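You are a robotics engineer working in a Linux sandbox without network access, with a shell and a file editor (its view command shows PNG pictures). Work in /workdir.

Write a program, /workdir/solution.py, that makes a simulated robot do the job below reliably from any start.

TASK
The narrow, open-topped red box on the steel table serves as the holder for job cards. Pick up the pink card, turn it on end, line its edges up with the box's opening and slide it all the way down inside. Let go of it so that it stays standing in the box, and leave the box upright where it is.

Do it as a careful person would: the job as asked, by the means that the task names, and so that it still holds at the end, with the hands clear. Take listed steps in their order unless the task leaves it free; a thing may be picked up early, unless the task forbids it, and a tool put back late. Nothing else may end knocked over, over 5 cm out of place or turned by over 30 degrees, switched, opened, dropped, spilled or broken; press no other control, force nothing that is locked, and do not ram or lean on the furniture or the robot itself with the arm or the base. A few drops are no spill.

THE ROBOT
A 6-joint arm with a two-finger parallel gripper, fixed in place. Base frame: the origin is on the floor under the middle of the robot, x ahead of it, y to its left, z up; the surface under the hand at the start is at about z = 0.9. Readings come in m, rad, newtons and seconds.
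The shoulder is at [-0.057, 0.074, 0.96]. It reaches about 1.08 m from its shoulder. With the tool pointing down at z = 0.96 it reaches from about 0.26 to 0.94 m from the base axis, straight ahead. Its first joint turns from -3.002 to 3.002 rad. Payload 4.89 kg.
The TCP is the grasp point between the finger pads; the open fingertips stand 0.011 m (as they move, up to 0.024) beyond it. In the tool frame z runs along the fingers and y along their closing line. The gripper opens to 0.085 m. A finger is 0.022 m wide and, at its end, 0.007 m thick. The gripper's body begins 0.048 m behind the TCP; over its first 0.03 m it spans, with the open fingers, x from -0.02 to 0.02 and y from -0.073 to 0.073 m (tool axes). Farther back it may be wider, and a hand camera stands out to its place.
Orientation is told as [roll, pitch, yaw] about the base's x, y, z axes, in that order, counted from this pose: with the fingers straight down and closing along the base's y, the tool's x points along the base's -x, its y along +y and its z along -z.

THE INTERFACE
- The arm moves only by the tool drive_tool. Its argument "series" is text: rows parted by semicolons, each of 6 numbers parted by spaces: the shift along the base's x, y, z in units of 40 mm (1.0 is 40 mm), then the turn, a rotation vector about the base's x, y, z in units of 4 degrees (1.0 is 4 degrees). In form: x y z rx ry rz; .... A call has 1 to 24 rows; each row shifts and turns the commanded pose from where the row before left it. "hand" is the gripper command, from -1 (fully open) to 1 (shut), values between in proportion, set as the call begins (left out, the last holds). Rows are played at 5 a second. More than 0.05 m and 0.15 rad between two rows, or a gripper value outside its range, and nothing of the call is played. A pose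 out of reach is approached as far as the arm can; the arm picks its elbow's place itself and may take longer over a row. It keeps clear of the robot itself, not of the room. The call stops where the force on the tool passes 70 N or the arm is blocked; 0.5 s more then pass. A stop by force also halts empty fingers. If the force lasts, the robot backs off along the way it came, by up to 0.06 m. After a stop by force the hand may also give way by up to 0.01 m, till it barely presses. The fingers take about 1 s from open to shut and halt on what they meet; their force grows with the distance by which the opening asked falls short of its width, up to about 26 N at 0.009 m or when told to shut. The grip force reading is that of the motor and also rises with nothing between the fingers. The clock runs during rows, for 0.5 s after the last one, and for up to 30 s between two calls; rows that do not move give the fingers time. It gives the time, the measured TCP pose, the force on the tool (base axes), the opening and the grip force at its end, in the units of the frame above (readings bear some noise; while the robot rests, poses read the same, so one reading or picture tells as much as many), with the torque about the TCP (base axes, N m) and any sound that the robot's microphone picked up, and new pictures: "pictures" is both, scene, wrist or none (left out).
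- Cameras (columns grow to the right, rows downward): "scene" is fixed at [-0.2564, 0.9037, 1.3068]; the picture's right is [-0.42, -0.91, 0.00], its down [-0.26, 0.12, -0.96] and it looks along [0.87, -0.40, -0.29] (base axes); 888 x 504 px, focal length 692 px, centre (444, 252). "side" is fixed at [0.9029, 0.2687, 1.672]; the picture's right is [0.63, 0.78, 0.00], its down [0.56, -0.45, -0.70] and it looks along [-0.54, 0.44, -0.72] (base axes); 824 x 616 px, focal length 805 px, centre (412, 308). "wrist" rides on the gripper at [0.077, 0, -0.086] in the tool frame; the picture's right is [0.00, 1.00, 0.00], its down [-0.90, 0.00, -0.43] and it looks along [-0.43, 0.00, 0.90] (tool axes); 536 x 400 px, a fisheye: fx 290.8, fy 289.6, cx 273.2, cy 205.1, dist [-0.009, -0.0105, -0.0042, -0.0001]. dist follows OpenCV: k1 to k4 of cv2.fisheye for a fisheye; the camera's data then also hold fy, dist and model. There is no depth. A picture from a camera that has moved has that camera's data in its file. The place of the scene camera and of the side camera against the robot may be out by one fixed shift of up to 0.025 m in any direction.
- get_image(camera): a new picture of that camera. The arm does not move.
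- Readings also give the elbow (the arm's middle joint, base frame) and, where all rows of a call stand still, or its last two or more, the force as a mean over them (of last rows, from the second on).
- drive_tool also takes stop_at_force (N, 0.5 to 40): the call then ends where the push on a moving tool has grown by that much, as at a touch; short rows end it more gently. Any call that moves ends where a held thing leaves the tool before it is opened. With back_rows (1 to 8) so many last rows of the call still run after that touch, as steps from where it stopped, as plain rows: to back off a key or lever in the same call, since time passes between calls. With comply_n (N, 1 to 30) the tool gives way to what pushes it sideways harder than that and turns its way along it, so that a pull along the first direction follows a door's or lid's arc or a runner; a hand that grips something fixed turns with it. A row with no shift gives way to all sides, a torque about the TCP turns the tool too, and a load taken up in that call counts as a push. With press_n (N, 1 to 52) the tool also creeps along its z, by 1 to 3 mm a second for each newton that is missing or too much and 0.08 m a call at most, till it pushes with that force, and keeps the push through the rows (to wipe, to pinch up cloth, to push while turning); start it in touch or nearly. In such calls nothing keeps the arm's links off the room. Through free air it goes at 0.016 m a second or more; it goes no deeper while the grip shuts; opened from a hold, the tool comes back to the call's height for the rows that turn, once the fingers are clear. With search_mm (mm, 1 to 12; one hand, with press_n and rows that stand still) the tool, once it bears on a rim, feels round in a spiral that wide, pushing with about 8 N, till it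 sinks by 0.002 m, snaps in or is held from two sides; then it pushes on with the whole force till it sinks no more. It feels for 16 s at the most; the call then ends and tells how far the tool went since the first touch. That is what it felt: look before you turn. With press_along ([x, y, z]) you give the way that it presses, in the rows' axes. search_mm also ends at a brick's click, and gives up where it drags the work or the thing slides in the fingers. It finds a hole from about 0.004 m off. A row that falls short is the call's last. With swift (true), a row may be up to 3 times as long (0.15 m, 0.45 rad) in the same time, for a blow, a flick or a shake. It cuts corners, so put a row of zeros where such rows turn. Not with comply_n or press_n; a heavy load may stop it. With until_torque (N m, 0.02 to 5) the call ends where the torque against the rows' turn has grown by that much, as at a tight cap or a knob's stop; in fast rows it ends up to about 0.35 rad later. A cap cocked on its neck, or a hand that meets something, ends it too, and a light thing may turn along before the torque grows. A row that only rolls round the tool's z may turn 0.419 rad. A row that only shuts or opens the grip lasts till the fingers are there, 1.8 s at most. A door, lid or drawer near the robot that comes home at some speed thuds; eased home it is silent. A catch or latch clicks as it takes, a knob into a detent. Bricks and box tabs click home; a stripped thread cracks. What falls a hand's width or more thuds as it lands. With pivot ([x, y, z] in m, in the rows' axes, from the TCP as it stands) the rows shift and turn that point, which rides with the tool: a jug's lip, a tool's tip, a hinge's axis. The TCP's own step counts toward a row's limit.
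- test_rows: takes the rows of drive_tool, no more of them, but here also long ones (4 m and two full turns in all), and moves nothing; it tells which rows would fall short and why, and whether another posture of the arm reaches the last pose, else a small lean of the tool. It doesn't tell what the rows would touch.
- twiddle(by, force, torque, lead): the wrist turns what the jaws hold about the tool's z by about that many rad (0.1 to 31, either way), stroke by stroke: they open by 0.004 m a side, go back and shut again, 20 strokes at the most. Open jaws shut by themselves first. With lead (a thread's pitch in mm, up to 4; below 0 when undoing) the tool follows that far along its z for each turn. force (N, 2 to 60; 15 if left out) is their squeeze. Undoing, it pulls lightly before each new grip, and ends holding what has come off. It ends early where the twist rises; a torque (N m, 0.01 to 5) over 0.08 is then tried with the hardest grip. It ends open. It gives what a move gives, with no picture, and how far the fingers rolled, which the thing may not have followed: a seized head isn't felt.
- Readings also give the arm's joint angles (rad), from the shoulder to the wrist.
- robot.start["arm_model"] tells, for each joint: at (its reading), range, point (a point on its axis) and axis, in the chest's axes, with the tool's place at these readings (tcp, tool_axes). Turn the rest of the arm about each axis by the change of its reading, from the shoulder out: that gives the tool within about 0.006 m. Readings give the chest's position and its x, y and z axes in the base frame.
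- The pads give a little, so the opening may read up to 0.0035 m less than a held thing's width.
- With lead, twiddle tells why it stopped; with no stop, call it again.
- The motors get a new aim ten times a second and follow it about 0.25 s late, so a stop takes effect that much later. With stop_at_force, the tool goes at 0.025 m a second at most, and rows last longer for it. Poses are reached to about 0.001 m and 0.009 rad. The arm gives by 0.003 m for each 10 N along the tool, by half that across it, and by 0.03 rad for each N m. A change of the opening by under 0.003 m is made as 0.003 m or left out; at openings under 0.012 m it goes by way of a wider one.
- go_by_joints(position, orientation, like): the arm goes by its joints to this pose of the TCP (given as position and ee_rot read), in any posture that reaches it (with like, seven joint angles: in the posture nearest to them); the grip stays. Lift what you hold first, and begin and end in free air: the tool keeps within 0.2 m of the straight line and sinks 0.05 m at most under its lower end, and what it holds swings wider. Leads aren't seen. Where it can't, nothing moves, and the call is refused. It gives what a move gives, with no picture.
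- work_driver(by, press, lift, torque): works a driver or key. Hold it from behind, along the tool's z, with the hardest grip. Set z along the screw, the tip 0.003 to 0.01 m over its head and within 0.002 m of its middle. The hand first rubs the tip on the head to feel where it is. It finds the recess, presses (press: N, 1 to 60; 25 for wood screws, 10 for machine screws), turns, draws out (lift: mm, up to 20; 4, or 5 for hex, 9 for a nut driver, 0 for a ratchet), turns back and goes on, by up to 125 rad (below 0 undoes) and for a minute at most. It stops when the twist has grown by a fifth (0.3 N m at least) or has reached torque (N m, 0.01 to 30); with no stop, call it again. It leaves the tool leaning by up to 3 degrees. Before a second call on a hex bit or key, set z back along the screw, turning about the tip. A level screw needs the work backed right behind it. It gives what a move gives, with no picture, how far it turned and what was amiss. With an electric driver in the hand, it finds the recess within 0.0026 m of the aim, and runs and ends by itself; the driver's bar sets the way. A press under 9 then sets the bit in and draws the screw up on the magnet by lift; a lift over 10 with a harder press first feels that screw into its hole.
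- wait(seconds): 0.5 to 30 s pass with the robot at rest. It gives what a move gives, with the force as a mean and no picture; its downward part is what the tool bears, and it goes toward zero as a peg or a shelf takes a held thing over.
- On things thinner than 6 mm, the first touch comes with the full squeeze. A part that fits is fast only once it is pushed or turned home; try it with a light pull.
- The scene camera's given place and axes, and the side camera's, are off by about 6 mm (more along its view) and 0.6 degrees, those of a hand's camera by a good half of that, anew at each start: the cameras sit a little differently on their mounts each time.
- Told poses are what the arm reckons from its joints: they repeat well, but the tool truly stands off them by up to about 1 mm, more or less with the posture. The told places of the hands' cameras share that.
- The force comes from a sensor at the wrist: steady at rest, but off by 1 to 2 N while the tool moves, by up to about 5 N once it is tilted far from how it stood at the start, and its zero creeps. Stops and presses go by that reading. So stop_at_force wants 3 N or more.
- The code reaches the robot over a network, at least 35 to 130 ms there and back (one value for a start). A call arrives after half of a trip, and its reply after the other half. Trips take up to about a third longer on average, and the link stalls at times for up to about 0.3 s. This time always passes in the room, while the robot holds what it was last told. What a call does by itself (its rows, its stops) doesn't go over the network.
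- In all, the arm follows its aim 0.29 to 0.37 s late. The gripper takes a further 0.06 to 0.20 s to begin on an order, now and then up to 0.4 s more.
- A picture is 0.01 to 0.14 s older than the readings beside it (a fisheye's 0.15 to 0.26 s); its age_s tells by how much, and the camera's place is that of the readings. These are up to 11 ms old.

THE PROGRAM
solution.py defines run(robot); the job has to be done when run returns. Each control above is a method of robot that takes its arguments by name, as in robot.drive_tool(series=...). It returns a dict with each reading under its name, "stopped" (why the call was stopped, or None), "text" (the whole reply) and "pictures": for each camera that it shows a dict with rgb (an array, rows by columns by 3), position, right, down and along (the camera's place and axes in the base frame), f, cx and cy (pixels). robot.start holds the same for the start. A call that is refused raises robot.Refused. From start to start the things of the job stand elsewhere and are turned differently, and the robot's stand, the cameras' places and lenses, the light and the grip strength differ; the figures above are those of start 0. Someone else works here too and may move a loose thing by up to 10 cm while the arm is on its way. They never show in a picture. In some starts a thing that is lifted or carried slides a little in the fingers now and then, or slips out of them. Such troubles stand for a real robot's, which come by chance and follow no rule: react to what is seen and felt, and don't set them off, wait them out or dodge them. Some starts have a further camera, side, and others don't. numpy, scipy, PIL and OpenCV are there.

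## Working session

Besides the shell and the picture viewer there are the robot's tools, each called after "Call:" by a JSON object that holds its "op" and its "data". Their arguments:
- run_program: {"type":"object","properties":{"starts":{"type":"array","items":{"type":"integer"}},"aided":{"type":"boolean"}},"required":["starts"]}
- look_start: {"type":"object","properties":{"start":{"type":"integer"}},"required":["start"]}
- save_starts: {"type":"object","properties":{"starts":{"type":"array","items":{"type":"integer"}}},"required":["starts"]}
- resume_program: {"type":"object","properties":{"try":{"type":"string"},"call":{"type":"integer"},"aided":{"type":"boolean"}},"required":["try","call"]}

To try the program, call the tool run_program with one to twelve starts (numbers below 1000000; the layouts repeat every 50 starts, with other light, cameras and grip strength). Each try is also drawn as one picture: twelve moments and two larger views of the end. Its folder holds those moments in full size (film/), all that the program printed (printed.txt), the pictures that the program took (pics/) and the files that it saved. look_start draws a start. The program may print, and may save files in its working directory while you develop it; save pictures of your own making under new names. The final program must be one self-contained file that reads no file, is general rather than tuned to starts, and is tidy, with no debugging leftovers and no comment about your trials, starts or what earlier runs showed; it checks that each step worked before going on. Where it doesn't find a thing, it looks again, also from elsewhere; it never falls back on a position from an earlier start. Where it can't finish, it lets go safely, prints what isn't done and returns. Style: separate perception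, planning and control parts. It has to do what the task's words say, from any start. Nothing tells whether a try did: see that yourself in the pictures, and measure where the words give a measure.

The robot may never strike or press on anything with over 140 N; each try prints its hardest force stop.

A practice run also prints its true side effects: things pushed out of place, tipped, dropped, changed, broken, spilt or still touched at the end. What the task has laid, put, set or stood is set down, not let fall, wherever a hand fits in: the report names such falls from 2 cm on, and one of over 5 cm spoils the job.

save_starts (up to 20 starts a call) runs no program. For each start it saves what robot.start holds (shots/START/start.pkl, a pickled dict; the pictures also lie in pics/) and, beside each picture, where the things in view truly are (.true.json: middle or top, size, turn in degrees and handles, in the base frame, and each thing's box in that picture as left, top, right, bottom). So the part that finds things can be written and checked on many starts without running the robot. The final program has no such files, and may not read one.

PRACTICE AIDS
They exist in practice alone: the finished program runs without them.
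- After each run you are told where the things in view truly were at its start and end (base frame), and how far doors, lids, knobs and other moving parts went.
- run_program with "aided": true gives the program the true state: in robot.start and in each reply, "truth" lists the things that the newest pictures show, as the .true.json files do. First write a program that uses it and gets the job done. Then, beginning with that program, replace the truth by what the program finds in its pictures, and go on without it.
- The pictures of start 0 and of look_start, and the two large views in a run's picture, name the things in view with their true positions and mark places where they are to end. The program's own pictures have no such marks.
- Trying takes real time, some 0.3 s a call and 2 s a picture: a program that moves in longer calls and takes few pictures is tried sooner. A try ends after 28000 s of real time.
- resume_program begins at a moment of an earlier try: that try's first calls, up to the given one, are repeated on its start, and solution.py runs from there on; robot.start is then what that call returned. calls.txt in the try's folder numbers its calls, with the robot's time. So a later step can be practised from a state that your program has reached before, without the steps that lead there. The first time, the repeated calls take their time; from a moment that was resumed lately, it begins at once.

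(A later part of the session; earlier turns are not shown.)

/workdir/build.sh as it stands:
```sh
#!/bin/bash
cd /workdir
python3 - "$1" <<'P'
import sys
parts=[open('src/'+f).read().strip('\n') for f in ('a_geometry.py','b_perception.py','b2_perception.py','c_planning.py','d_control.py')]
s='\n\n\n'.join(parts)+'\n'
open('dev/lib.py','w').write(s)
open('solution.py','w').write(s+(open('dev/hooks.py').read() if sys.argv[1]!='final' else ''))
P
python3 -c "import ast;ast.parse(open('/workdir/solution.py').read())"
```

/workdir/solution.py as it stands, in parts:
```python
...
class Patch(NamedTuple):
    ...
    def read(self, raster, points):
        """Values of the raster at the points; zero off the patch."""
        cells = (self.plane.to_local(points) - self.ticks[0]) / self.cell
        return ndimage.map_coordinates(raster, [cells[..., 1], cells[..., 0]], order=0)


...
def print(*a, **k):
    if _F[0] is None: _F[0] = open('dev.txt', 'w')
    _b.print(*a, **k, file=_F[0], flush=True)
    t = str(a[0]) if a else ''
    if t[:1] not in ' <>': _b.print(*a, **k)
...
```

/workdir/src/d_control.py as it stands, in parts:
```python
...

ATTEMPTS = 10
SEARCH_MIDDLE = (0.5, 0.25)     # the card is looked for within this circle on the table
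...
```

```bash
cd /workdir && cat src/c_planning.py
```

```text
# ======================================================================================
# Planning
# ======================================================================================

SLIDE_OPENING = 0.056
APPROACH_OPENING = 0.018    # narrow, so that a finger can't pass under the table's top
REGRASP_OPENING = 0.028
RELEASE_OPENING = 0.045
SLANTS = np.radians([32, 42, 52, 62])
PRESS_OFFSET = 0.02         # the fingertips press this far in from the card's middle
MIDDLE_INSIDE = 0.016       # the overhanging card's middle stays this far on the table
RUN_UP = 0.045              # the card is drawn straight out to the edge over this length
GRIP_DEPTH = 0.0125         # the TCP lies this far from the card's end
GRIP_LIFT = 0.0015          # the jaws meet this far above the lying card's middle
HOVER = 0.06                # the fingertips wait this far over the card
TRAVEL_MARGIN = 0.035
BLOCKED_WAY = 60.0          # a slide that costs more than this would push something aside
JOINT_WEIGHTS = np.array([1.5, 1.5, 1.2, 1.0, 1.0, 0.5])
LOW_THINGS = 0.03           # the arm's links keep this much more above the table


class Arm:
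    """Kinematics of the six joints, with the elbow up and the wrist unflipped."""

    def __init__(self, start):
        model = start["arm_model"]
        moving = [k for k, axis in enumerate(model["axis"]) if np.any(axis)]
        point, axis = np.array(model["point"])[moving], np.array(model["axis"])[moving]
        self.moving = moving
        self.limits = np.array(model["range"])[moving]
        self.base = np.array(start["chest position"]) + point[0]
        self.upper = np.linalg.norm(np.cross(point[2] - point[1], axis[1]))
        self.fore = np.linalg.norm(np.cross(point[3] - point[2], axis[1]))
        self.upper_aside, self.fore_aside, self.wrist_aside = (point[[1, 2, 4]] - point[0]) @ axis[1]
        self.wrist = (point[4] - point[5]) @ axis[4]
        self.hand = (np.array(model["tcp"]) - point[4]) @ axis[5]

    def forward(self, joints):
        """For rows of joint angles: TCP places, tool axes, and links as (from, to, radius)."""
        q = np.atleast_2d(joints).T[..., None]
        ahead = np.cos(q[0]) * [1, 0, 0] + np.sin(q[0]) * [0, 1, 0]
        left = np.cross(UP, ahead)
        elbow = self.base + self.upper * (np.sin(q[1]) * ahead + np.cos(q[1]) * UP)
        cuff = elbow + self.fore * (np.sin(q[1] + q[2]) * ahead + np.cos(q[1] + q[2]) * UP)
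        pitch = q[1] + q[2] - q[3]
        link = np.cos(pitch) * ahead - np.sin(pitch) * UP
        knee = cuff + self.wrist_aside * left
        z = np.cos(q[4]) * left + np.sin(q[4]) * np.cross(left, link)
        x = -np.cos(q[5]) * link - np.sin(q[5]) * np.cross(z, link)
        base = np.broadcast_to(self.base, ahead.shape)
        links = [(base - 0.2 * UP, base + 0.02 * UP, 0.08),
                 (base, base + (self.upper_aside + 0.02) * left, 0.065),
                 (base + self.upper_aside * left, elbow + self.upper_aside * left, 0.06),
                 (elbow + self.fore_aside * left, cuff + self.fore_aside * left, 0.045),
                 (cuff - 0.02 * left, cuff + 0.03 * left, 0.045),
                 (knee - 0.03 * link, knee + self.wrist * link, 0.05)]
        return knee + self.wrist * link + self.hand * z, np.stack([x, np.cross(z, x), z], -1), links

    def pose(self, joints):
        places, axes, _ = self.forward(joints)
        return Pose(places[0], axes[0])

    def solve(self, pose):
        """Joint angles for a pose, away from the joints' ends and the singularities, or None."""
        x, _, z = pose.R.T
        wrist = pose.p - self.hand * z - self.base
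        radius = np.hypot(*wrist[:2])
        if radius < 2 * self.wrist_aside:
            return None
        q0 = np.arctan2(wrist[1], wrist[0]) - np.arcsin(self.wrist_aside / radius)
        ahead, left, _ = turn(UP, q0).T
        q4 = np.arccos(np.clip(z @ left, -1, 1))
        pitch = np.arctan2(-z @ ahead, -z[2])
        link = np.cos(pitch) * ahead - np.sin(pitch) * UP
        q5 = np.arctan2(np.cross(x, link) @ z, -link @ x)
        cuff = wrist - self.wrist * link
        out, up = cuff @ ahead, cuff[2]
        bend = (out ** 2 + up ** 2 - self.upper ** 2 - self.fore ** 2) / (2 * self.upper * self.fore)
        q2 = np.arccos(np.clip(bend, -1, 1))
        q1 = np.arctan2(out, up) - np.arctan2(self.fore * np.sin(q2), self.upper + self.fore * bend)
        q3 = wrap(q1 + q2 - pitch - self.limits[3].mean()) + self.limits[3].mean()
        joints = np.array([q0, q1, q2, q3, q4, q5])
        return joints if self.leeway(joints) > 0 else None

    def leeway(self, joints):
        """How far joint angles lie from the joints' ends, the singularities and the postures in
        which the arm meets itself or the robot's body."""
        q0, q1, q2, q3, q4, _ = joints.T
        ends = (np.ptp(self.limits, axis=1) / 2 - np.abs(joints - self.limits.mean(1))).min(-1)
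        backmost = np.interp(q0, [0.2, 0.4], [-0.5, -0.23])
        folded = np.interp(q3, [-0.2, 0.0, 0.15, 0.38, 0.53, 0.63], [1.7, 1.9, 2.2, 2.55, 2.7, 2.76])
        return np.min([ends - 0.08, q0 + 1.86, q1 - backmost, q2 - 0.22, q4 - 0.3, folded - q4], 0)

    def solve_path(self, poses):
        """Joint angles for poses that the arm can follow without a jump, or None."""
        path = []
        for pose in poses:
            joints = self.solve(pose)
            if joints is None or (path and np.abs(joints - path[-1]).max() > 2.0):
                return None
            path.append(joints)


def hand_spheres(opening):
    """The hand, its camera and the last link as rows of (x, y, z, radius) in the tool frame."""
    tip = fingertip_reach(opening)
    finger = [(x, opening / 2 + 0.004, tip - 0.005, 0.005) for x in (-0.007, 0.007)]
    finger += [(0, opening / 2 + 0.006, tip - 0.02, 0.012),
               (0, opening / 2 + 0.012, tip - 0.045, 0.02),
               (0, 0.03 + 0.3 * opening, -0.052, 0.02)]
    body = [(0, 0, -0.085, 0.04), (0, 0, -0.12, 0.042), (0, 0, -0.16, 0.045), (0, 0, -0.2, 0.045),
            (0, 0, -0.26, 0.05), (0.083, 0, -0.099, 0.023), (0.055, 0, -0.115, 0.015),
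            (-0.047, 0, -0.082, 0.022)]
    return np.vstack([finger, np.array(finger) * [1, -1, 1, 1], body])


def segment_distance(points, start, end):
    """Distances from points (n, k, 3) to the segments (n, 3)."""
    span, offset = (end - start)[:, None], points - start[:, None]
    share = np.clip((offset * span).sum(-1) / (span ** 2).sum(-1), 0, 1)
    return np.linalg.norm(offset - share[..., None] * span, axis=-1)


class Space(NamedTuple):
    """The arm among the known things. 'grip' is the held card's pose in the tool frame, 'card'
    that of the free card; what is None isn't there or isn't known yet. Tall things may stand on
    the table farther in than 'free_depth'."""
    arm: Arm
    opening: float
    edge: Pose = None
    box: Pose = None
    card: Pose = None
    grip: Pose = None
    free_depth: float = 0.5

    def depth(self, points):
        """How far in over the table the points lie; without an edge, from the robot's front."""
        return (self.edge or Pose.flat(0.15, 0.0, 0.0)).to_local(points)[..., 0]

    def widened(self):
        """This space with the table taken as free to a little beyond the card and the box."""
        depths = [self.depth(thing.p) + 0.11 for thing in (self.box, self.card) if thing]
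        return self._replace(free_depth=max([self.free_depth, *depths]))

    def table_distance(self, points):
        above = points[..., 2] - TABLE_Z
        if self.edge is None:
            return above
        outside = -self.depth(points)
        corner = np.hypot(np.maximum(above, 0), np.maximum(outside, 0))
        return corner + np.minimum(np.maximum(above, outside), 0)

    def rooms(self, joints, table=True):
        """For rows of joint angles: the room to the things around, and to the robot itself."""
        places, axes, links = self.arm.forward(joints)
        spheres = hand_spheres(self.opening)
        if self.grip is not None:
            face = lattice(np.linspace(-1, 1, 5), [-1, 0, 1], [0]) * CARD_HALF
            spheres = np.vstack([spheres, np.column_stack([self.grip.to_base(face),
                                                           np.full(len(face), 0.003)])])
        points = np.einsum("nij,kj->nki", axes, spheres[:, :3]) + places[:, None]
        radii = spheres[:, 3]
        own = np.min([(segment_distance(points, start, end) - radii).min(1) - radius
                      for start, end, radius in links[:-1]], 0)
        stand = block_distance(points, Pose(self.arm.base - 0.6 * UP, np.eye(3)), [0.2, 0.2, 0.45])
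        for start, end, radius in links[3:]:
            shares = np.linspace(0, 1, 5)[:, None]
            points = np.hstack([points, start[:, None] + shares * (end - start)[:, None]])
            radii = np.append(radii, np.full(5, radius))
        room = self.table_distance(points) if table else np.ones(points.shape[:2])
        room[:, len(spheres):] -= LOW_THINGS
        room = np.minimum(room, self.free_depth + TRAVEL_MARGIN - self.depth(points))
        if self.box is not None:
            room = np.minimum(room, box_distance(points, self.box))
        if self.card is not None:
            room = np.minimum(room, block_distance(points, self.card, CARD_HALF))
        return (room - radii).min(1), np.minimum(own - 0.016, stand.min(1) - 0.05)

    def clearance(self, joints, table=True):
        """The room to the things around; -1 where the arm meets itself."""
        around, own = self.rooms(joints, table)
        return np.where(own > 0, around, -1.0)

    def follow(self, poses, margin, table=True):
        """Joint angles for the poses if all are in reach and clear by the margin, else None."""
        path = self.arm.solve_path(poses)
        return path if path is not None and self.clearance(path, table).min() >= margin else None


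def joint_distance(a, b):
    return np.linalg.norm((a - b) * JOINT_WEIGHTS, axis=-1)


def subdivide(waypoints, step=0.1):
    pieces = [np.linspace(a, b, int(np.abs(b - a).sum() / step) + 2)[1:]
              for a, b in zip(waypoints, waypoints[1:])]
    return np.vstack(pieces)


def exposure(space, joints):
    """For rows of joint angles, a cost for holding the card high, or near or off the table's edge."""
    if space.grip is None:
        return np.zeros(len(joints))
    places, axes, _ = space.arm.forward(joints)
    middles = places + axes @ space.grip.p
    return 30 * np.maximum(0.15 - space.depth(middles), 0) + 8 * (middles[:, 2] - TABLE_Z)


def plan_route(space, start, goal):
    """A clear joint path from start to goal, or None. The straight one is bent, by a few sine waves
    to each joint, until it keeps its margins, which may be smaller near a tight start or goal."""
    share, orders = np.linspace(0, 1, 60)[:, None], np.arange(1, 7)
    straight, waves = start + share * (goal - start), np.sin(np.pi * share * orders)
    length = max(joint_distance(start, goal), 0.3)
    tension = 2.2 * np.outer(orders, JOINT_WEIGHTS).ravel() / np.sqrt(length)

    def rooms(joints):
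        return np.column_stack([*space.rooms(joints), 0.1 * space.arm.leeway(joints)])

    ends = np.array([start, goal])
    least = rooms(ends) - 0.006

    def lack(joints):
        near_ends = least + 0.05 * joint_distance(joints[:, None], ends)[..., None]
        return np.minimum(near_ends.min(1), [TRAVEL_MARGIN, 0.0, 0.0]) - rooms(joints)

    def faults(joints, stiffness):
        return np.column_stack([stiffness * np.maximum(lack(joints) + 0.004, 0),
                                0.15 * exposure(space, joints)])

    def residuals(bends, stiffness):
        return np.append(faults(straight + waves @ bends.reshape(-1, 6), stiffness), tension * bends)

    def slopes(bends, stiffness):
        probes = straight + waves @ bends.reshape(-1, 6) + 1e-3 * np.eye(7, 6, -1)[:, None]
        values = faults(probes.reshape(-1, 6), stiffness).reshape(7, len(share), -1)
        rows = np.einsum("jnf,nk->nfkj", (values[1:] - values[0]) / 1e-3, waves)
        return np.vstack([rows.reshape(-1, len(bends)), np.diag(tension)])

    if space.grip is None and lack(straight).max() <= 0:
        return straight
    unfold = np.pi / 2 - ends[:, 4].mean()
    for bow in ([0, -0.3, 0, 0, 0.5 * unfold, 0], np.zeros(6), [0, -0.6, 0.2, 0, unfold, 0]):
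        bends = np.append(bow, np.zeros(len(tension) - 6))
        for stiffness in (40, 300):
            bends = optimize.least_squares(residuals, bends, slopes, args=(stiffness,), ftol=1e-3,
                                           max_nfev=25).x
        path = straight + waves @ bends.reshape(-1, 6)
        if lack(subdivide(path)).max() <= 0:
            return path
    return None


def plan_look(space, mount, start, lines, target, distance, facing=None, lift=0.0):
    """Joint angles that aim the wrist camera at the target along one of the sight lines, the first
    preferred, and lie close to the start. The target shows an angle 'lift' above the picture's
    middle; the picture's top may be asked to face a direction."""
    options, to_tool = [], mount.inverse()
    rolls = [turn(UP, roll) @ turn([1, 0, 0], np.pi - lift) for roll in np.arange(24) * np.pi / 12]
    for rank, line in enumerate(lines):
        lean = Rotation.align_vectors([line], [-UP])[0].as_matrix()
        for axes in lean @ rolls:
            joints = space.arm.solve(Pose(target - distance * line, axes) @ to_tool)
            if joints is not None:
                askew = 0.0 if facing is None else 1.0 + axes[:, 1] @ facing
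                options.append((joint_distance(joints, start) + strain(joints)
                                + 2 * rank / len(lines) + 8 * askew, *joints))
    if not options:
        return []
    costs, joints = np.array(options)[:, 0], np.array(options)[:, 1:]
    joints = joints[np.argsort(costs + exposure(space, joints))]
    return joints[space.clearance(joints) >= TRAVEL_MARGIN]


def sight_lines(*tilts):
    """Directions that lean from straight down by each of the tilts, all the way round."""
    return [turn(UP, azimuth) @ [np.sin(tilt), 0.0, -np.cos(tilt)] for tilt in tilts
            for azimuth in (np.arange(0, 2 * np.pi, np.pi / 6) if tilt else [0.0])]


def strain(joints):
    """A cost that grows as the elbow straightens or the wrist nears a singularity."""
    joints = np.atleast_2d(joints)
    return (4 * np.maximum(0.7 - joints[:, 2], 0)
            + 4 * np.maximum(np.abs(joints[:, 4] - np.pi / 2) - 0.9, 0)).max()


def grip_for(slant, depth=GRIP_DEPTH):
    """The card's pose in the tool frame when its end is gripped with the fingers slanting across
    it. Its x points to the free end; with that end down, the hand's camera is below the hand."""
    along = np.array([np.sin(slant), 0.0, np.cos(slant)])
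    across = np.array([np.cos(slant), 0.0, -np.sin(slant)])
    return Pose((CARD_HALF[0] - depth) * along - 0.008 * across,
< truncated lines 295-320 >
... aside, FLOOR_HEIGHT)]
        options += [(cost + 80 * abs(shift), side, signed, shift, stages)
                    for signed in {heading, -heading}]
    options.sort(key=lambda option: option[0])
    holding = space._replace(box=box, card=None, grip=None, opening=0.0)
    opened = holding._replace(opening=RELEASE_OPENING)
    best, to_tool = {}, grip.inverse()
    for (cost, side, heading, shift, stages), end in itertools.product(options, (0, np.pi)):
        if end in best and cost >= best[end].cost:
            continue
        cards = [card_in_box(box, end + heading, side, lean, (shift, aside), height)
                 for lean, aside, height in stages]
        poses = [card @ to_tool for card in cards]
        joints = holding.follow(poses, 0.005)
        back = poses[-1].shifted(-0.05 * poses[-1].R[:, 2])
        retreat = [back, back.shifted(0.04 * UP - 0.03 * unit((back.p - space.arm.base) * [1, 1, 0]))]
        if joints is None or opened.follow([poses[-1], *retreat], 0.0) is None:
            continue
        wrist = poses[-1].p - space.arm.hand * poses[-1].R[:, 2]
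        cost += strain(joints) + 5 * max(space.depth(wrist) - space.depth(box.p), 0.0)
        if end not in best or cost < best[end].cost:
            best[end] = Insertion(cost, poses, retreat, cards[-1], joints)
    return list(best.values())


def viewpoints(arm, insertion):
    """Joint angles on the way to the opening; from the first, the hand's camera sees the whole box."""
    hover = insertion.poses[0]
    backwards = hover.R[:, 2] / hover.R[2, 2] * [1, 1, 0]
    solved = (arm.solve(hover.shifted(distance * backwards)) for distance in (0.075, 0.04, 0.0))
    return [joints for joints in solved if joints is not None]


def insertion_cost(insertion, start):
    return insertion.cost + 0.6 * joint_distance(start, insertion.joints[0])


class Pick(NamedTuple):
    cost: float
    card: Pose          # lying over the edge, its x pointing in over the table
    slant: float
    side: int


def gripped_pose(card, side, grip):
    """The tool pose that holds the lying card with this grip, coming from one side or the other."""
    face = Pose(card.p + GRIP_LIFT * UP, card.R @ np.diag([1.0, side, side]))
    return face @ grip.inverse()


def edge_waypoints(edge, tool):
    """From a gripping pose at the edge: the pose before it, the one above that, and the lift."""
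    before = tool.shifted(-0.035 * tool.R[:, 2] - 0.025 * edge.R[:, 0])
    return before, before.shifted(0.07 * UP), tool.shifted(0.075 * UP)


def grasp_joints(space, card, side, grip):
    """The joint path that takes the overhanging card in this way; None if it can't be done."""
    tool = gripped_pose(card, side, grip)
    before, above, lifted = edge_waypoints(space.edge, tool)
    joints = space._replace(opening=APPROACH_OPENING, card=None, grip=None).follow(
        [above, before, tool, lifted], 0.006)
    if joints is None or space._replace(card=None, grip=grip).clearance(joints, False).min() < 0.015:
        return None
    return joints


def plan_picks(space, shunned):
    """Places at the edge and grips that suit both the taking and the box. Those near the shunned
    places cost more."""
    edge, here = space.edge, space.edge.to_local(space.card.p)[1]
    picks = []
    for slant in SLANTS:
        grip = grip_for(slant)
        insertions = plan_insertions(space, space.box, grip)
        for side, approach, shift in itertools.product(
                (1, -1), np.radians([30, 38, 42, 46]), np.arange(-0.9, 0.901, 0.03)):
            skew = slant - approach
            if not insertions or abs(skew) > 0.4:
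                continue
            target = edge @ Pose.flat(MIDDLE_INSIDE, here + shift, side * skew, CARD_HALF[2])
            leeway = [target @ Pose.flat(0.0, 0.012 * k, 0.04 * k) for k in (0, -1, 1)]
            paths = (grasp_joints(space, pose, side, grip) for pose in leeway)
            paths = list(itertools.takewhile(lambda path: path is not None, paths))
            if len(paths) == len(leeway):
                cost = (min(insertion_cost(insertion, paths[0][-1]) for insertion in insertions)
                        + strain(paths[0]) + 2 * abs(shift) + 2 * abs(skew) + abs(slant - 0.7))
                cost += sum(3.0 for place in shunned if np.linalg.norm(place - target.p) < 0.07)
                picks.append(Pick(cost, target, slant, side))
    return picks


def plan_regrasp(space, card):
    """For a card that is propped on the box: a grip on a free end, and the tool's poses before
    taking it, at it and lifted; or None. A card that stands inside is drawn out along its length."""
    opened, options = space._replace(opening=REGRASP_OPENING, card=None), []
    lift = (RIM_HEIGHT + 0.03) * (card.R[:, 0] / card.R[2, 0] if stands_in(space.box, card) else UP)
    for slant, depth, x, y in itertools.product(SLANTS, (GRIP_DEPTH, 0.003), (1, -1), (1, -1)):
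        grip = grip_for(slant, depth)
        tool = Pose(card.p, card.R * [x, y, x * y]) @ grip.inverse()
        poses = [tool.shifted(-0.055 * tool.R[:, 2]), tool, tool.shifted(lift)]
        joints = opened.follow(poses, 0.002)
        for insertion in [] if joints is None else plan_insertions(space, space.box, grip):
            options.append((insertion_cost(insertion, joints[-1]) + strain(joints) - 100 * depth,
                            (grip, poses)))
    return min(options, key=lambda option: option[0])[1] if options else None


class Slide(NamedTuple):
    hold: Pose          # the pressing tool in the card's frame
    cards: list         # the poses that the card is taken through


def pressing_pose(offset, yaw, tilt=0.0):
    """The tool, in the card's frame, with its fingertips on the card's face."""
    axes = turn(UP, yaw) @ turn([0, 1, 0], tilt) @ TOOL_DOWN
    tips = np.array([offset, 0.0, CARD_HALF[2] + 0.011 * abs(np.sin(tilt))])
    return Pose(tips - fingertip_reach(SLIDE_OPENING) * axes[:, 2], axes)


def sweep(poses, shift=0.02, angle=0.25):
    """The poses with more put in between, at most a shift and an angle apart."""
    dense = [poses[0]]
    for a, b in zip(poses, poses[1:]):
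        count = int(max(np.linalg.norm(b.p - a.p) / shift, np.linalg.norm(a.turn_to(b)) / angle)) + 1
        dense += [a.towards(b, k / count) for k in range(1, count + 1)]
    return dense


def spots_of(cards):
    """Rows of (x, y, yaw) for poses of the lying card."""
    return np.array([[*card.p[:2], card.yaw] for card in cards])


def footprints(spots):
    """For each spot, points all over the card and a margin round it."""
    face = lattice(np.linspace(-1, 1, 9), np.linspace(-1, 1, 6), [0]) * (CARD_HALF + 0.008)
    turns = Rotation.from_rotvec(spots * UP).as_matrix()
    return np.einsum("nij,kj->nki", turns, face) + (spots * [1, 1, 0] + TABLE_Z * UP)[:, None]


class SlideWays:
    """The cheapest ways to slide the card from where it lies, searched on a grid of spots."""
    STEP = np.array([0.02, 0.02, np.pi / 12])

    def __init__(self, space, table):
        self.space, self.table, self.origin = space, table, spots_of([space.card])
        self.least_room = min(0.008, self._box_room(self.origin)[0] - 0.002)
        cells = np.mgrid[-55:56, -55:56, :12].reshape(3, -1).T
        spots = self.origin + cells * self.STEP
        depth = space.depth(spots)
        wanted = ((depth > min(0.04, space.depth(space.card.p) - 0.001))
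                  & (depth < space.free_depth - 0.09)
                  & (self._radius(spots) < max(0.9, self._radius(self.origin)[0] + 0.03)))
        self.spots, self.cells = spots[wanted], spatial.cKDTree(cells[wanted], boxsize=[0, 0, 12])
        first, second = self.cells.query_pairs(1.8, output_type="ndarray").T
        tolls = self._tolls(self.spots)
        costs = self._costs(self.spots[second] - self.spots[first], (tolls[first] + tolls[second]) / 2)
        self.totals, self.parents = csgraph.dijkstra(
            sparse.csr_matrix((costs, (first, second)), (len(tolls), len(tolls))), directed=False,
            indices=self._nearest(self.origin[0]), return_predecessors=True)

    def _nearest(self, spot):
        return self.cells.query((spot - self.origin[0]) / self.STEP)[1]

    def _radius(self, spots):
        return np.linalg.norm(spots[:, :2] - self.space.arm.base[:2], axis=1)

    def _box_room(self, spots):
        return block_distance(footprints(spots), self.space.box, BOX_HALF + UP).min(1)

    def _clutter(self, spots):
        points = footprints(spots)
        return (self.table.clutter_at(points) * (self.space.depth(points) > 0.03)).mean(1)

    def _tolls(self, spots):
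        """What a metre costs at each spot: more on other things, with the card or the hand near the
        box, near the edge, and at the limits of the arm's reach."""
        middles, radius = spots * [1, 1, 0] + TABLE_Z * UP, self._radius(spots)
        room = self._box_room(spots)
        lacks = [5 * (0.018 - room), 1000 * (room < self.least_room),
                 0.088 - box_distance(middles, self.space.box), 0.055 - self.space.depth(middles),
                 radius - 0.84, 0.3 - radius]
        return 3 + 200 * self._clutter(spots) + 1000 * np.maximum(lacks, 0).sum(0)

    @staticmethod
    def _costs(steps, tolls):
        """Turning on the spot costs more than turning on the way: the fingertips slip more easily."""
        length, angle = np.hypot(steps[:, 0], steps[:, 1]), np.abs(wrap(steps[:, 2], np.pi))
        return tolls * np.hypot(length, 0.08 * angle) + 0.8 * np.maximum(angle - 10 * length, 0)

    def _leg_cost(self, first, last):
        spots = np.linspace(first, last, int(2 * np.linalg.norm((last - first) / self.STEP)) + 2)
        tolls = self._tolls(spots)
        return self._costs(np.diff(spots, axis=0), (tolls[1:] + tolls[:-1]) / 2).sum()

    def _last_leg(self, target):
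        """The spots at the start and end of the last leg. A card that is nearly there goes straight."""
        card = self.space.card.nearest_twin(target)
        close = np.linalg.norm(card.p - target.p) < 0.05 and card.R[:, 0] @ target.R[:, 0] > 0.95
        spots = spots_of([card if close else target.shifted(RUN_UP * self.space.edge.R[:, 0]), target])
        return np.unwrap(spots, axis=0)

    def cost_to(self, target):
        """Infinite if the card wouldn't lie on bare table there."""
        leg = self._last_leg(target)
        if self._clutter(leg)[1] > 0.1:
            return np.inf
        return self.totals[self._nearest(leg[0])] + self._leg_cost(*leg)

    def way_to(self, target):
        """The card's poses from where it lies to the target, with as few corners as pay."""
        leg = self._last_leg(target)
        chain = [self._nearest(leg[0])]
        while self.parents[chain[-1]] >= 0:
            chain.append(self.parents[chain[-1]])
        spots = np.unwrap([leg[0], *self.spots[chain]], axis=0, period=np.pi)[::-1]
        spent = np.cumsum([0, *map(self._leg_cost, spots, spots[1:])])
        corners = [0]
        while corners[-1] < len(spots) - 1:
            at = corners[-1]
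            corners.append(next(k for k in range(len(spots) - 1, at, -1)
                                if self._leg_cost(spots[at], spots[k]) < spent[k] - spent[at] + 0.25))
        return [Pose.flat(*spot, target.p[2]) for spot in spots[corners]] + [target]


def can_drag(space, cards, hold):
    """Whether the arm can keep this hold through the poses, with its fingertips over the table."""
    tools = [pose @ hold for pose in sweep(cards, 0.03)]
    tips = lattice([-0.011, 0.011], [-0.035, 0.035], [fingertip_reach(SLIDE_OPENING)])
    if min(space.depth(tool.to_base(tips)).min() for tool in tools) < 0.003:
        return False
    bare = space._replace(opening=SLIDE_OPENING, grip=None)
    ends = [pose.shifted(HOVER * UP) for pose in (tools[0], tools[-1])]
    path = bare.arm.solve_path([ends[0], *tools, ends[1]])
    return path is not None and bare._replace(card=None).clearance(path, False).min() >= 0.008


def view_is_blocked(space, card, tool):
    """Whether the box hides some of the lying card from the hand's camera."""
    points = card.to_base(lattice([-1, 0, 1], [-1, 0, 1], [0]) * CARD_HALF)
    return hidden_by_box(tool.to_base(CAMERA_PLACE), space.box, points).any()


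def usable_holds(space, card, holds, stalls):
    """The holds that can be taken on the card, those with a clear view of it first. After each slide
    that stalled, another one leads."""
    holds = [hold for hold in holds if can_drag(space, [card], hold)]
    holds.sort(key=lambda hold: view_is_blocked(space, card, card @ hold))
    first = stalls % max(len(holds), 1)
    return holds[first:] + holds[:first]


def plan_slide(space, cards, holds, stalls):
    """The slide through the poses with one of the holds, or None."""
    for hold in usable_holds(space, cards[0], holds, stalls):
        if can_drag(space, cards, hold):
            return Slide(hold, sweep(cards, 0.25, np.pi))
    return None


def turned_holds(offsets, tilts):
    return [pressing_pose(offset, yaw, tilt)
            for offset, tilt, yaw in lattice(offsets, tilts, np.arange(12) * np.pi / 6)]


def plan_fetch(space, cards, stalls):
    """A slide along the beginning of a way, with the hand turned and leaning as need be; or None."""
    holds = turned_holds([0.0, 0.025, -0.025], [0.0, 0.3, -0.3, 0.55, -0.55, 0.75, -0.75])
    steps = sweep(cards[:-1], 0.07, 0.7)
    return plan_slide(space, steps[:4], holds, stalls) or plan_slide(space, steps[:2], holds, stalls)


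def plan_approach(space, table, shunned, stalls):
    """The pick and the slide to it that cost least together. Where no one hold will do for the whole
    way, the slide goes only part of it and there is no pick yet."""
    square = [pressing_pose(PRESS_OFFSET, quarter * np.pi / 2) for quarter in (0, 2, 1, 3)]
    askew = turned_holds([PRESS_OFFSET], [0.0, 0.3, -0.3])
    manners = [(0.0, square, True), (0.6, square, False), (1.2, askew, True), (1.5, askew, False)]
    ways, options = SlideWays(space, table), []
    for pick in plan_picks(space, shunned):
        cost = ways.cost_to(pick.card)
        if cost < BLOCKED_WAY:
            options += [(pick.cost + cost + extra, pick, *manner) for extra, *manner in manners]
    for _, pick, holds, whole in sorted(options, key=lambda option: option[0])[:300]:
        cards = ways.way_to(pick.card)
        holds = [hold for hold in holds if can_drag(space, cards[-2:], hold)]
        if holds and whole and (slide := plan_slide(space, cards, holds, stalls)):
            return pick, slide
        if holds and not whole and (slide := plan_fetch(space, cards, stalls)):
            return None, slide
    return None, None


def blind_spot(space, table, slide):
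    """The first place that the card would pass over and that hasn't been looked at, or None."""
    points = footprints(spots_of(sweep(slide.cards))).reshape(-1, 3)
    return next(iter(points[table.unseen_at(points) & (space.depth(points) > 0.03)]), None)
```

```bash
cd /workdir && sed -i 's/^ATTEMPTS = 10/ATTEMPTS = 15/' src/d_control.py && ./build.sh final && wc solution.py && awk 'length>104{print FILENAME": "FNR": "length}' solution.py; python - <<'E'
import ast,re,collections
src=open('/workdir/solution.py').read()
t=ast.parse(src)
names=collections.Counter(re.findall(r'[A-Za-z_]\w*',src))
for n in ast.walk(t):
    if isinstance(n,(ast.FunctionDef,ast.ClassDef)) and names[n.name]<2: print('unused def',n.name)
    if isinstance(n,ast.FunctionDef):
        loads={x.id for x in ast.walk(n) if isinstance(x,ast.Name) and isinstance(x.ctx,ast.Load)}
        stores={x.id for x in ast.walk(n) if isinstance(x,ast.Name) and isinstance(x.ctx,ast.Store)}|{a.arg for a in n.args.args}
        u=stores-loads-{'_','self'}
        if u: print(n.name,u)
for n in t.body:
    if isinstance(n,ast.Assign):
        for x in ast.walk(n.targets[0]):
            if isinstance(x,ast.Name) and names[x.id]<2: print('unused const',x.id)
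    if isinstance(n,(ast.Import,ast.ImportFrom)):
        for a in n.names:
            if names[(a.asname or a.name)]<2: print('unused import',a.name)
E
cat src/a_geometry.py; sed -n 293,322p src/c_planning.py
```

```text
 1837 10445 87267 solution.py
unused def __matmul__
"""Stand the pink job card on end in the red box.

The card is too thin to be pinched off the table, so the fingertips slide it part way over the
table's edge. There it is taken by its faces, turned on end, lined up with the box's opening,
lowered until it meets the box's floor, and let go leaning lightly towards one long wall.

Parts: geometry, perception, planning, control. Units are m, rad, N and s, in the base frame.
"""
import contextlib
import itertools
from typing import NamedTuple

import cv2
import numpy as np
from scipy import ndimage, optimize, sparse, spatial
from scipy.sparse import csgraph
from scipy.spatial.transform import Rotation

# ======================================================================================
# Geometry
# ======================================================================================

UP = np.array([0.0, 0.0, 1.0])
TOOL_DOWN = np.diag([-1.0, 1.0, -1.0])
TABLE_Z = 0.9
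FULL_OPENING = 0.085
CAMERA_PLACE = np.array([0.077, 0.0, -0.086])   # in the tool frame

CARD_HALF = np.array([0.0635, 0.038, 0.001])    # along, across, through
BOX_HALF = np.array([0.070, 0.033, 0.039])
RIM_HALF = np.array([0.066, 0.0268])            # outer outline of its pale rim
RIM_HEIGHT = 0.079
FLOOR_HEIGHT = 0.003
FILL_HEIGHT = 0.05                              # what is lower in the box can't be seen


def unit(vector):
    return vector / np.linalg.norm(vector, axis=-1, keepdims=True)


def turn(axis, angle):
    return Rotation.from_rotvec(np.asarray(axis, float) * angle).as_matrix()


def wrap(angle, period=2 * np.pi):
    return (angle + period / 2) % period - period / 2


def lattice(*axes):
    """All combinations of the given coordinates, one to a row."""
    return np.array(list(itertools.product(*axes)), float)


class Pose(NamedTuple):
    """A place and a matrix whose columns are the axes. A card's x runs along it, its z through
    it; a box's origin is under its middle; the table edge's x points in over the table."""
    p: np.ndarray
    R: np.ndarray

    @staticmethod
    def flat(x, y, yaw, z=0.0):
        return Pose(np.array([x, y, z], float), turn(UP, yaw))

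    @property
    def yaw(self):
        return np.arctan2(self.R[1, 0], self.R[0, 0])

    def __matmul__(self, other):
        return Pose(self.p + self.R @ other.p, self.R @ other.R)

    def inverse(self):
        return Pose(-self.R.T @ self.p, self.R.T)

    def to_base(self, points):
        return np.asarray(points) @ self.R.T + self.p

    def to_local(self, points):
        return (np.asarray(points) - self.p) @ self.R

    def shifted(self, shift):
        return Pose(self.p + shift, self.R)

    def turn_to(self, other):
        return Rotation.from_matrix(other.R @ self.R.T).as_rotvec()

    def towards(self, other, share):
        return Pose(self.p + share * (other.p - self.p), turn(self.turn_to(other), share) @ self.R)

    def nearest_twin(self, other):
        """This pose or the same turned half round its z, whichever points more like the other."""
        return self if self.R[:, 0] @ other.R[:, 0] >= 0 else self @ Pose.flat(0, 0, np.pi)


def apart(first, second):
    """About how far the points of a card-sized thing move from one pose to the other."""
    return np.linalg.norm(first.p - second.p) + 0.07 * np.linalg.norm(first.turn_to(second))


def block_distance(points, pose, half):
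    """Distances from the points to a block with these half sizes; below zero inside it."""
    outside = np.abs(pose.to_local(points)) - half
    return np.linalg.norm(np.maximum(outside, 0), axis=-1) + np.minimum(outside.max(-1), 0)


def box_distance(points, box):
    return block_distance(points, box.shifted(BOX_HALF[2] * UP), BOX_HALF)


def fingertip_reach(opening):
    """How far the fingertips stand beyond the TCP."""
    return np.interp(opening, [0.0, 0.043, 0.056, FULL_OPENING], [0.024, 0.0223, 0.020, 0.011])


def card_in_box(box, heading, side, lean, shift, height):
    """The pose of the card with the middle of its lower end at a shift (along, towards 'side')
    from the box's middle and a height over the table."""
    along = turn(UP, heading) @ box.R[:, 0]
    wall = side * box.R[:, 1]
    up = np.cos(lean) * UP + np.sin(lean) * unit(wall - (wall @ along) * along)
    foot = box.p + shift[0] * box.R[:, 0] + shift[1] * wall + height * UP
    return Pose(foot + CARD_HALF[0] * up, np.column_stack([-up, along, np.cross(along, up)]))
    across = np.array([np.cos(slant), 0.0, -np.sin(slant)])
    return Pose((CARD_HALF[0] - depth) * along - 0.008 * across,
                np.column_stack([along, across, np.cross(along, across)]))


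class Insertion(NamedTuple):
    cost: float
    poses: list         # tool poses from over the opening down to the box's floor
    retreat: list
    card: Pose          # where the card is at the last of the poses
    joints: np.ndarray


# Ways into the box: a cost, the card's heading against the long walls, its lean at the rim and at
# the floor, and how far its lower end then stands from the middle towards the wall that it leans
# to. Lean and heading give reach, but leave the card less upright.
WAYS_IN = [(0.0, 0.0, 0.07, 0.07, 0.016), (0.6, 0.0, 0.3, 0.07, 0.016), (1.2, 0.0, 0.35, 0.14, 0.014),
           (2.5, 0.0, 0.45, 0.2, 0.011), (5.0, 0.25, 0.35, 0.17, 0.002), (9.0, 0.42, 0.3, 0.17, -0.005)]


def plan_insertions(space, box, grip):
    """For each end of the box that the hand can come from, the way in that leaves the card most
    upright and the arm most at ease."""
    options = []
    for side, way, shift in itertools.product((1, -1), WAYS_IN, (0, 0.012, -0.012)):
        cost, heading, first, last, aside = way
        stages = [(first, 0.0, RIM_HEIGHT + 0.045), (first, 0.0, RIM_HEIGHT),
                  ((first + 3 * last) / 4, aside / 2, RIM_HEIGHT / 2), (last, aside, FLOOR_HEIGHT)]
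        options += [(cost + 80 * abs(shift), side, signed, shift, stages)
                    for signed in {heading, -heading}]
```

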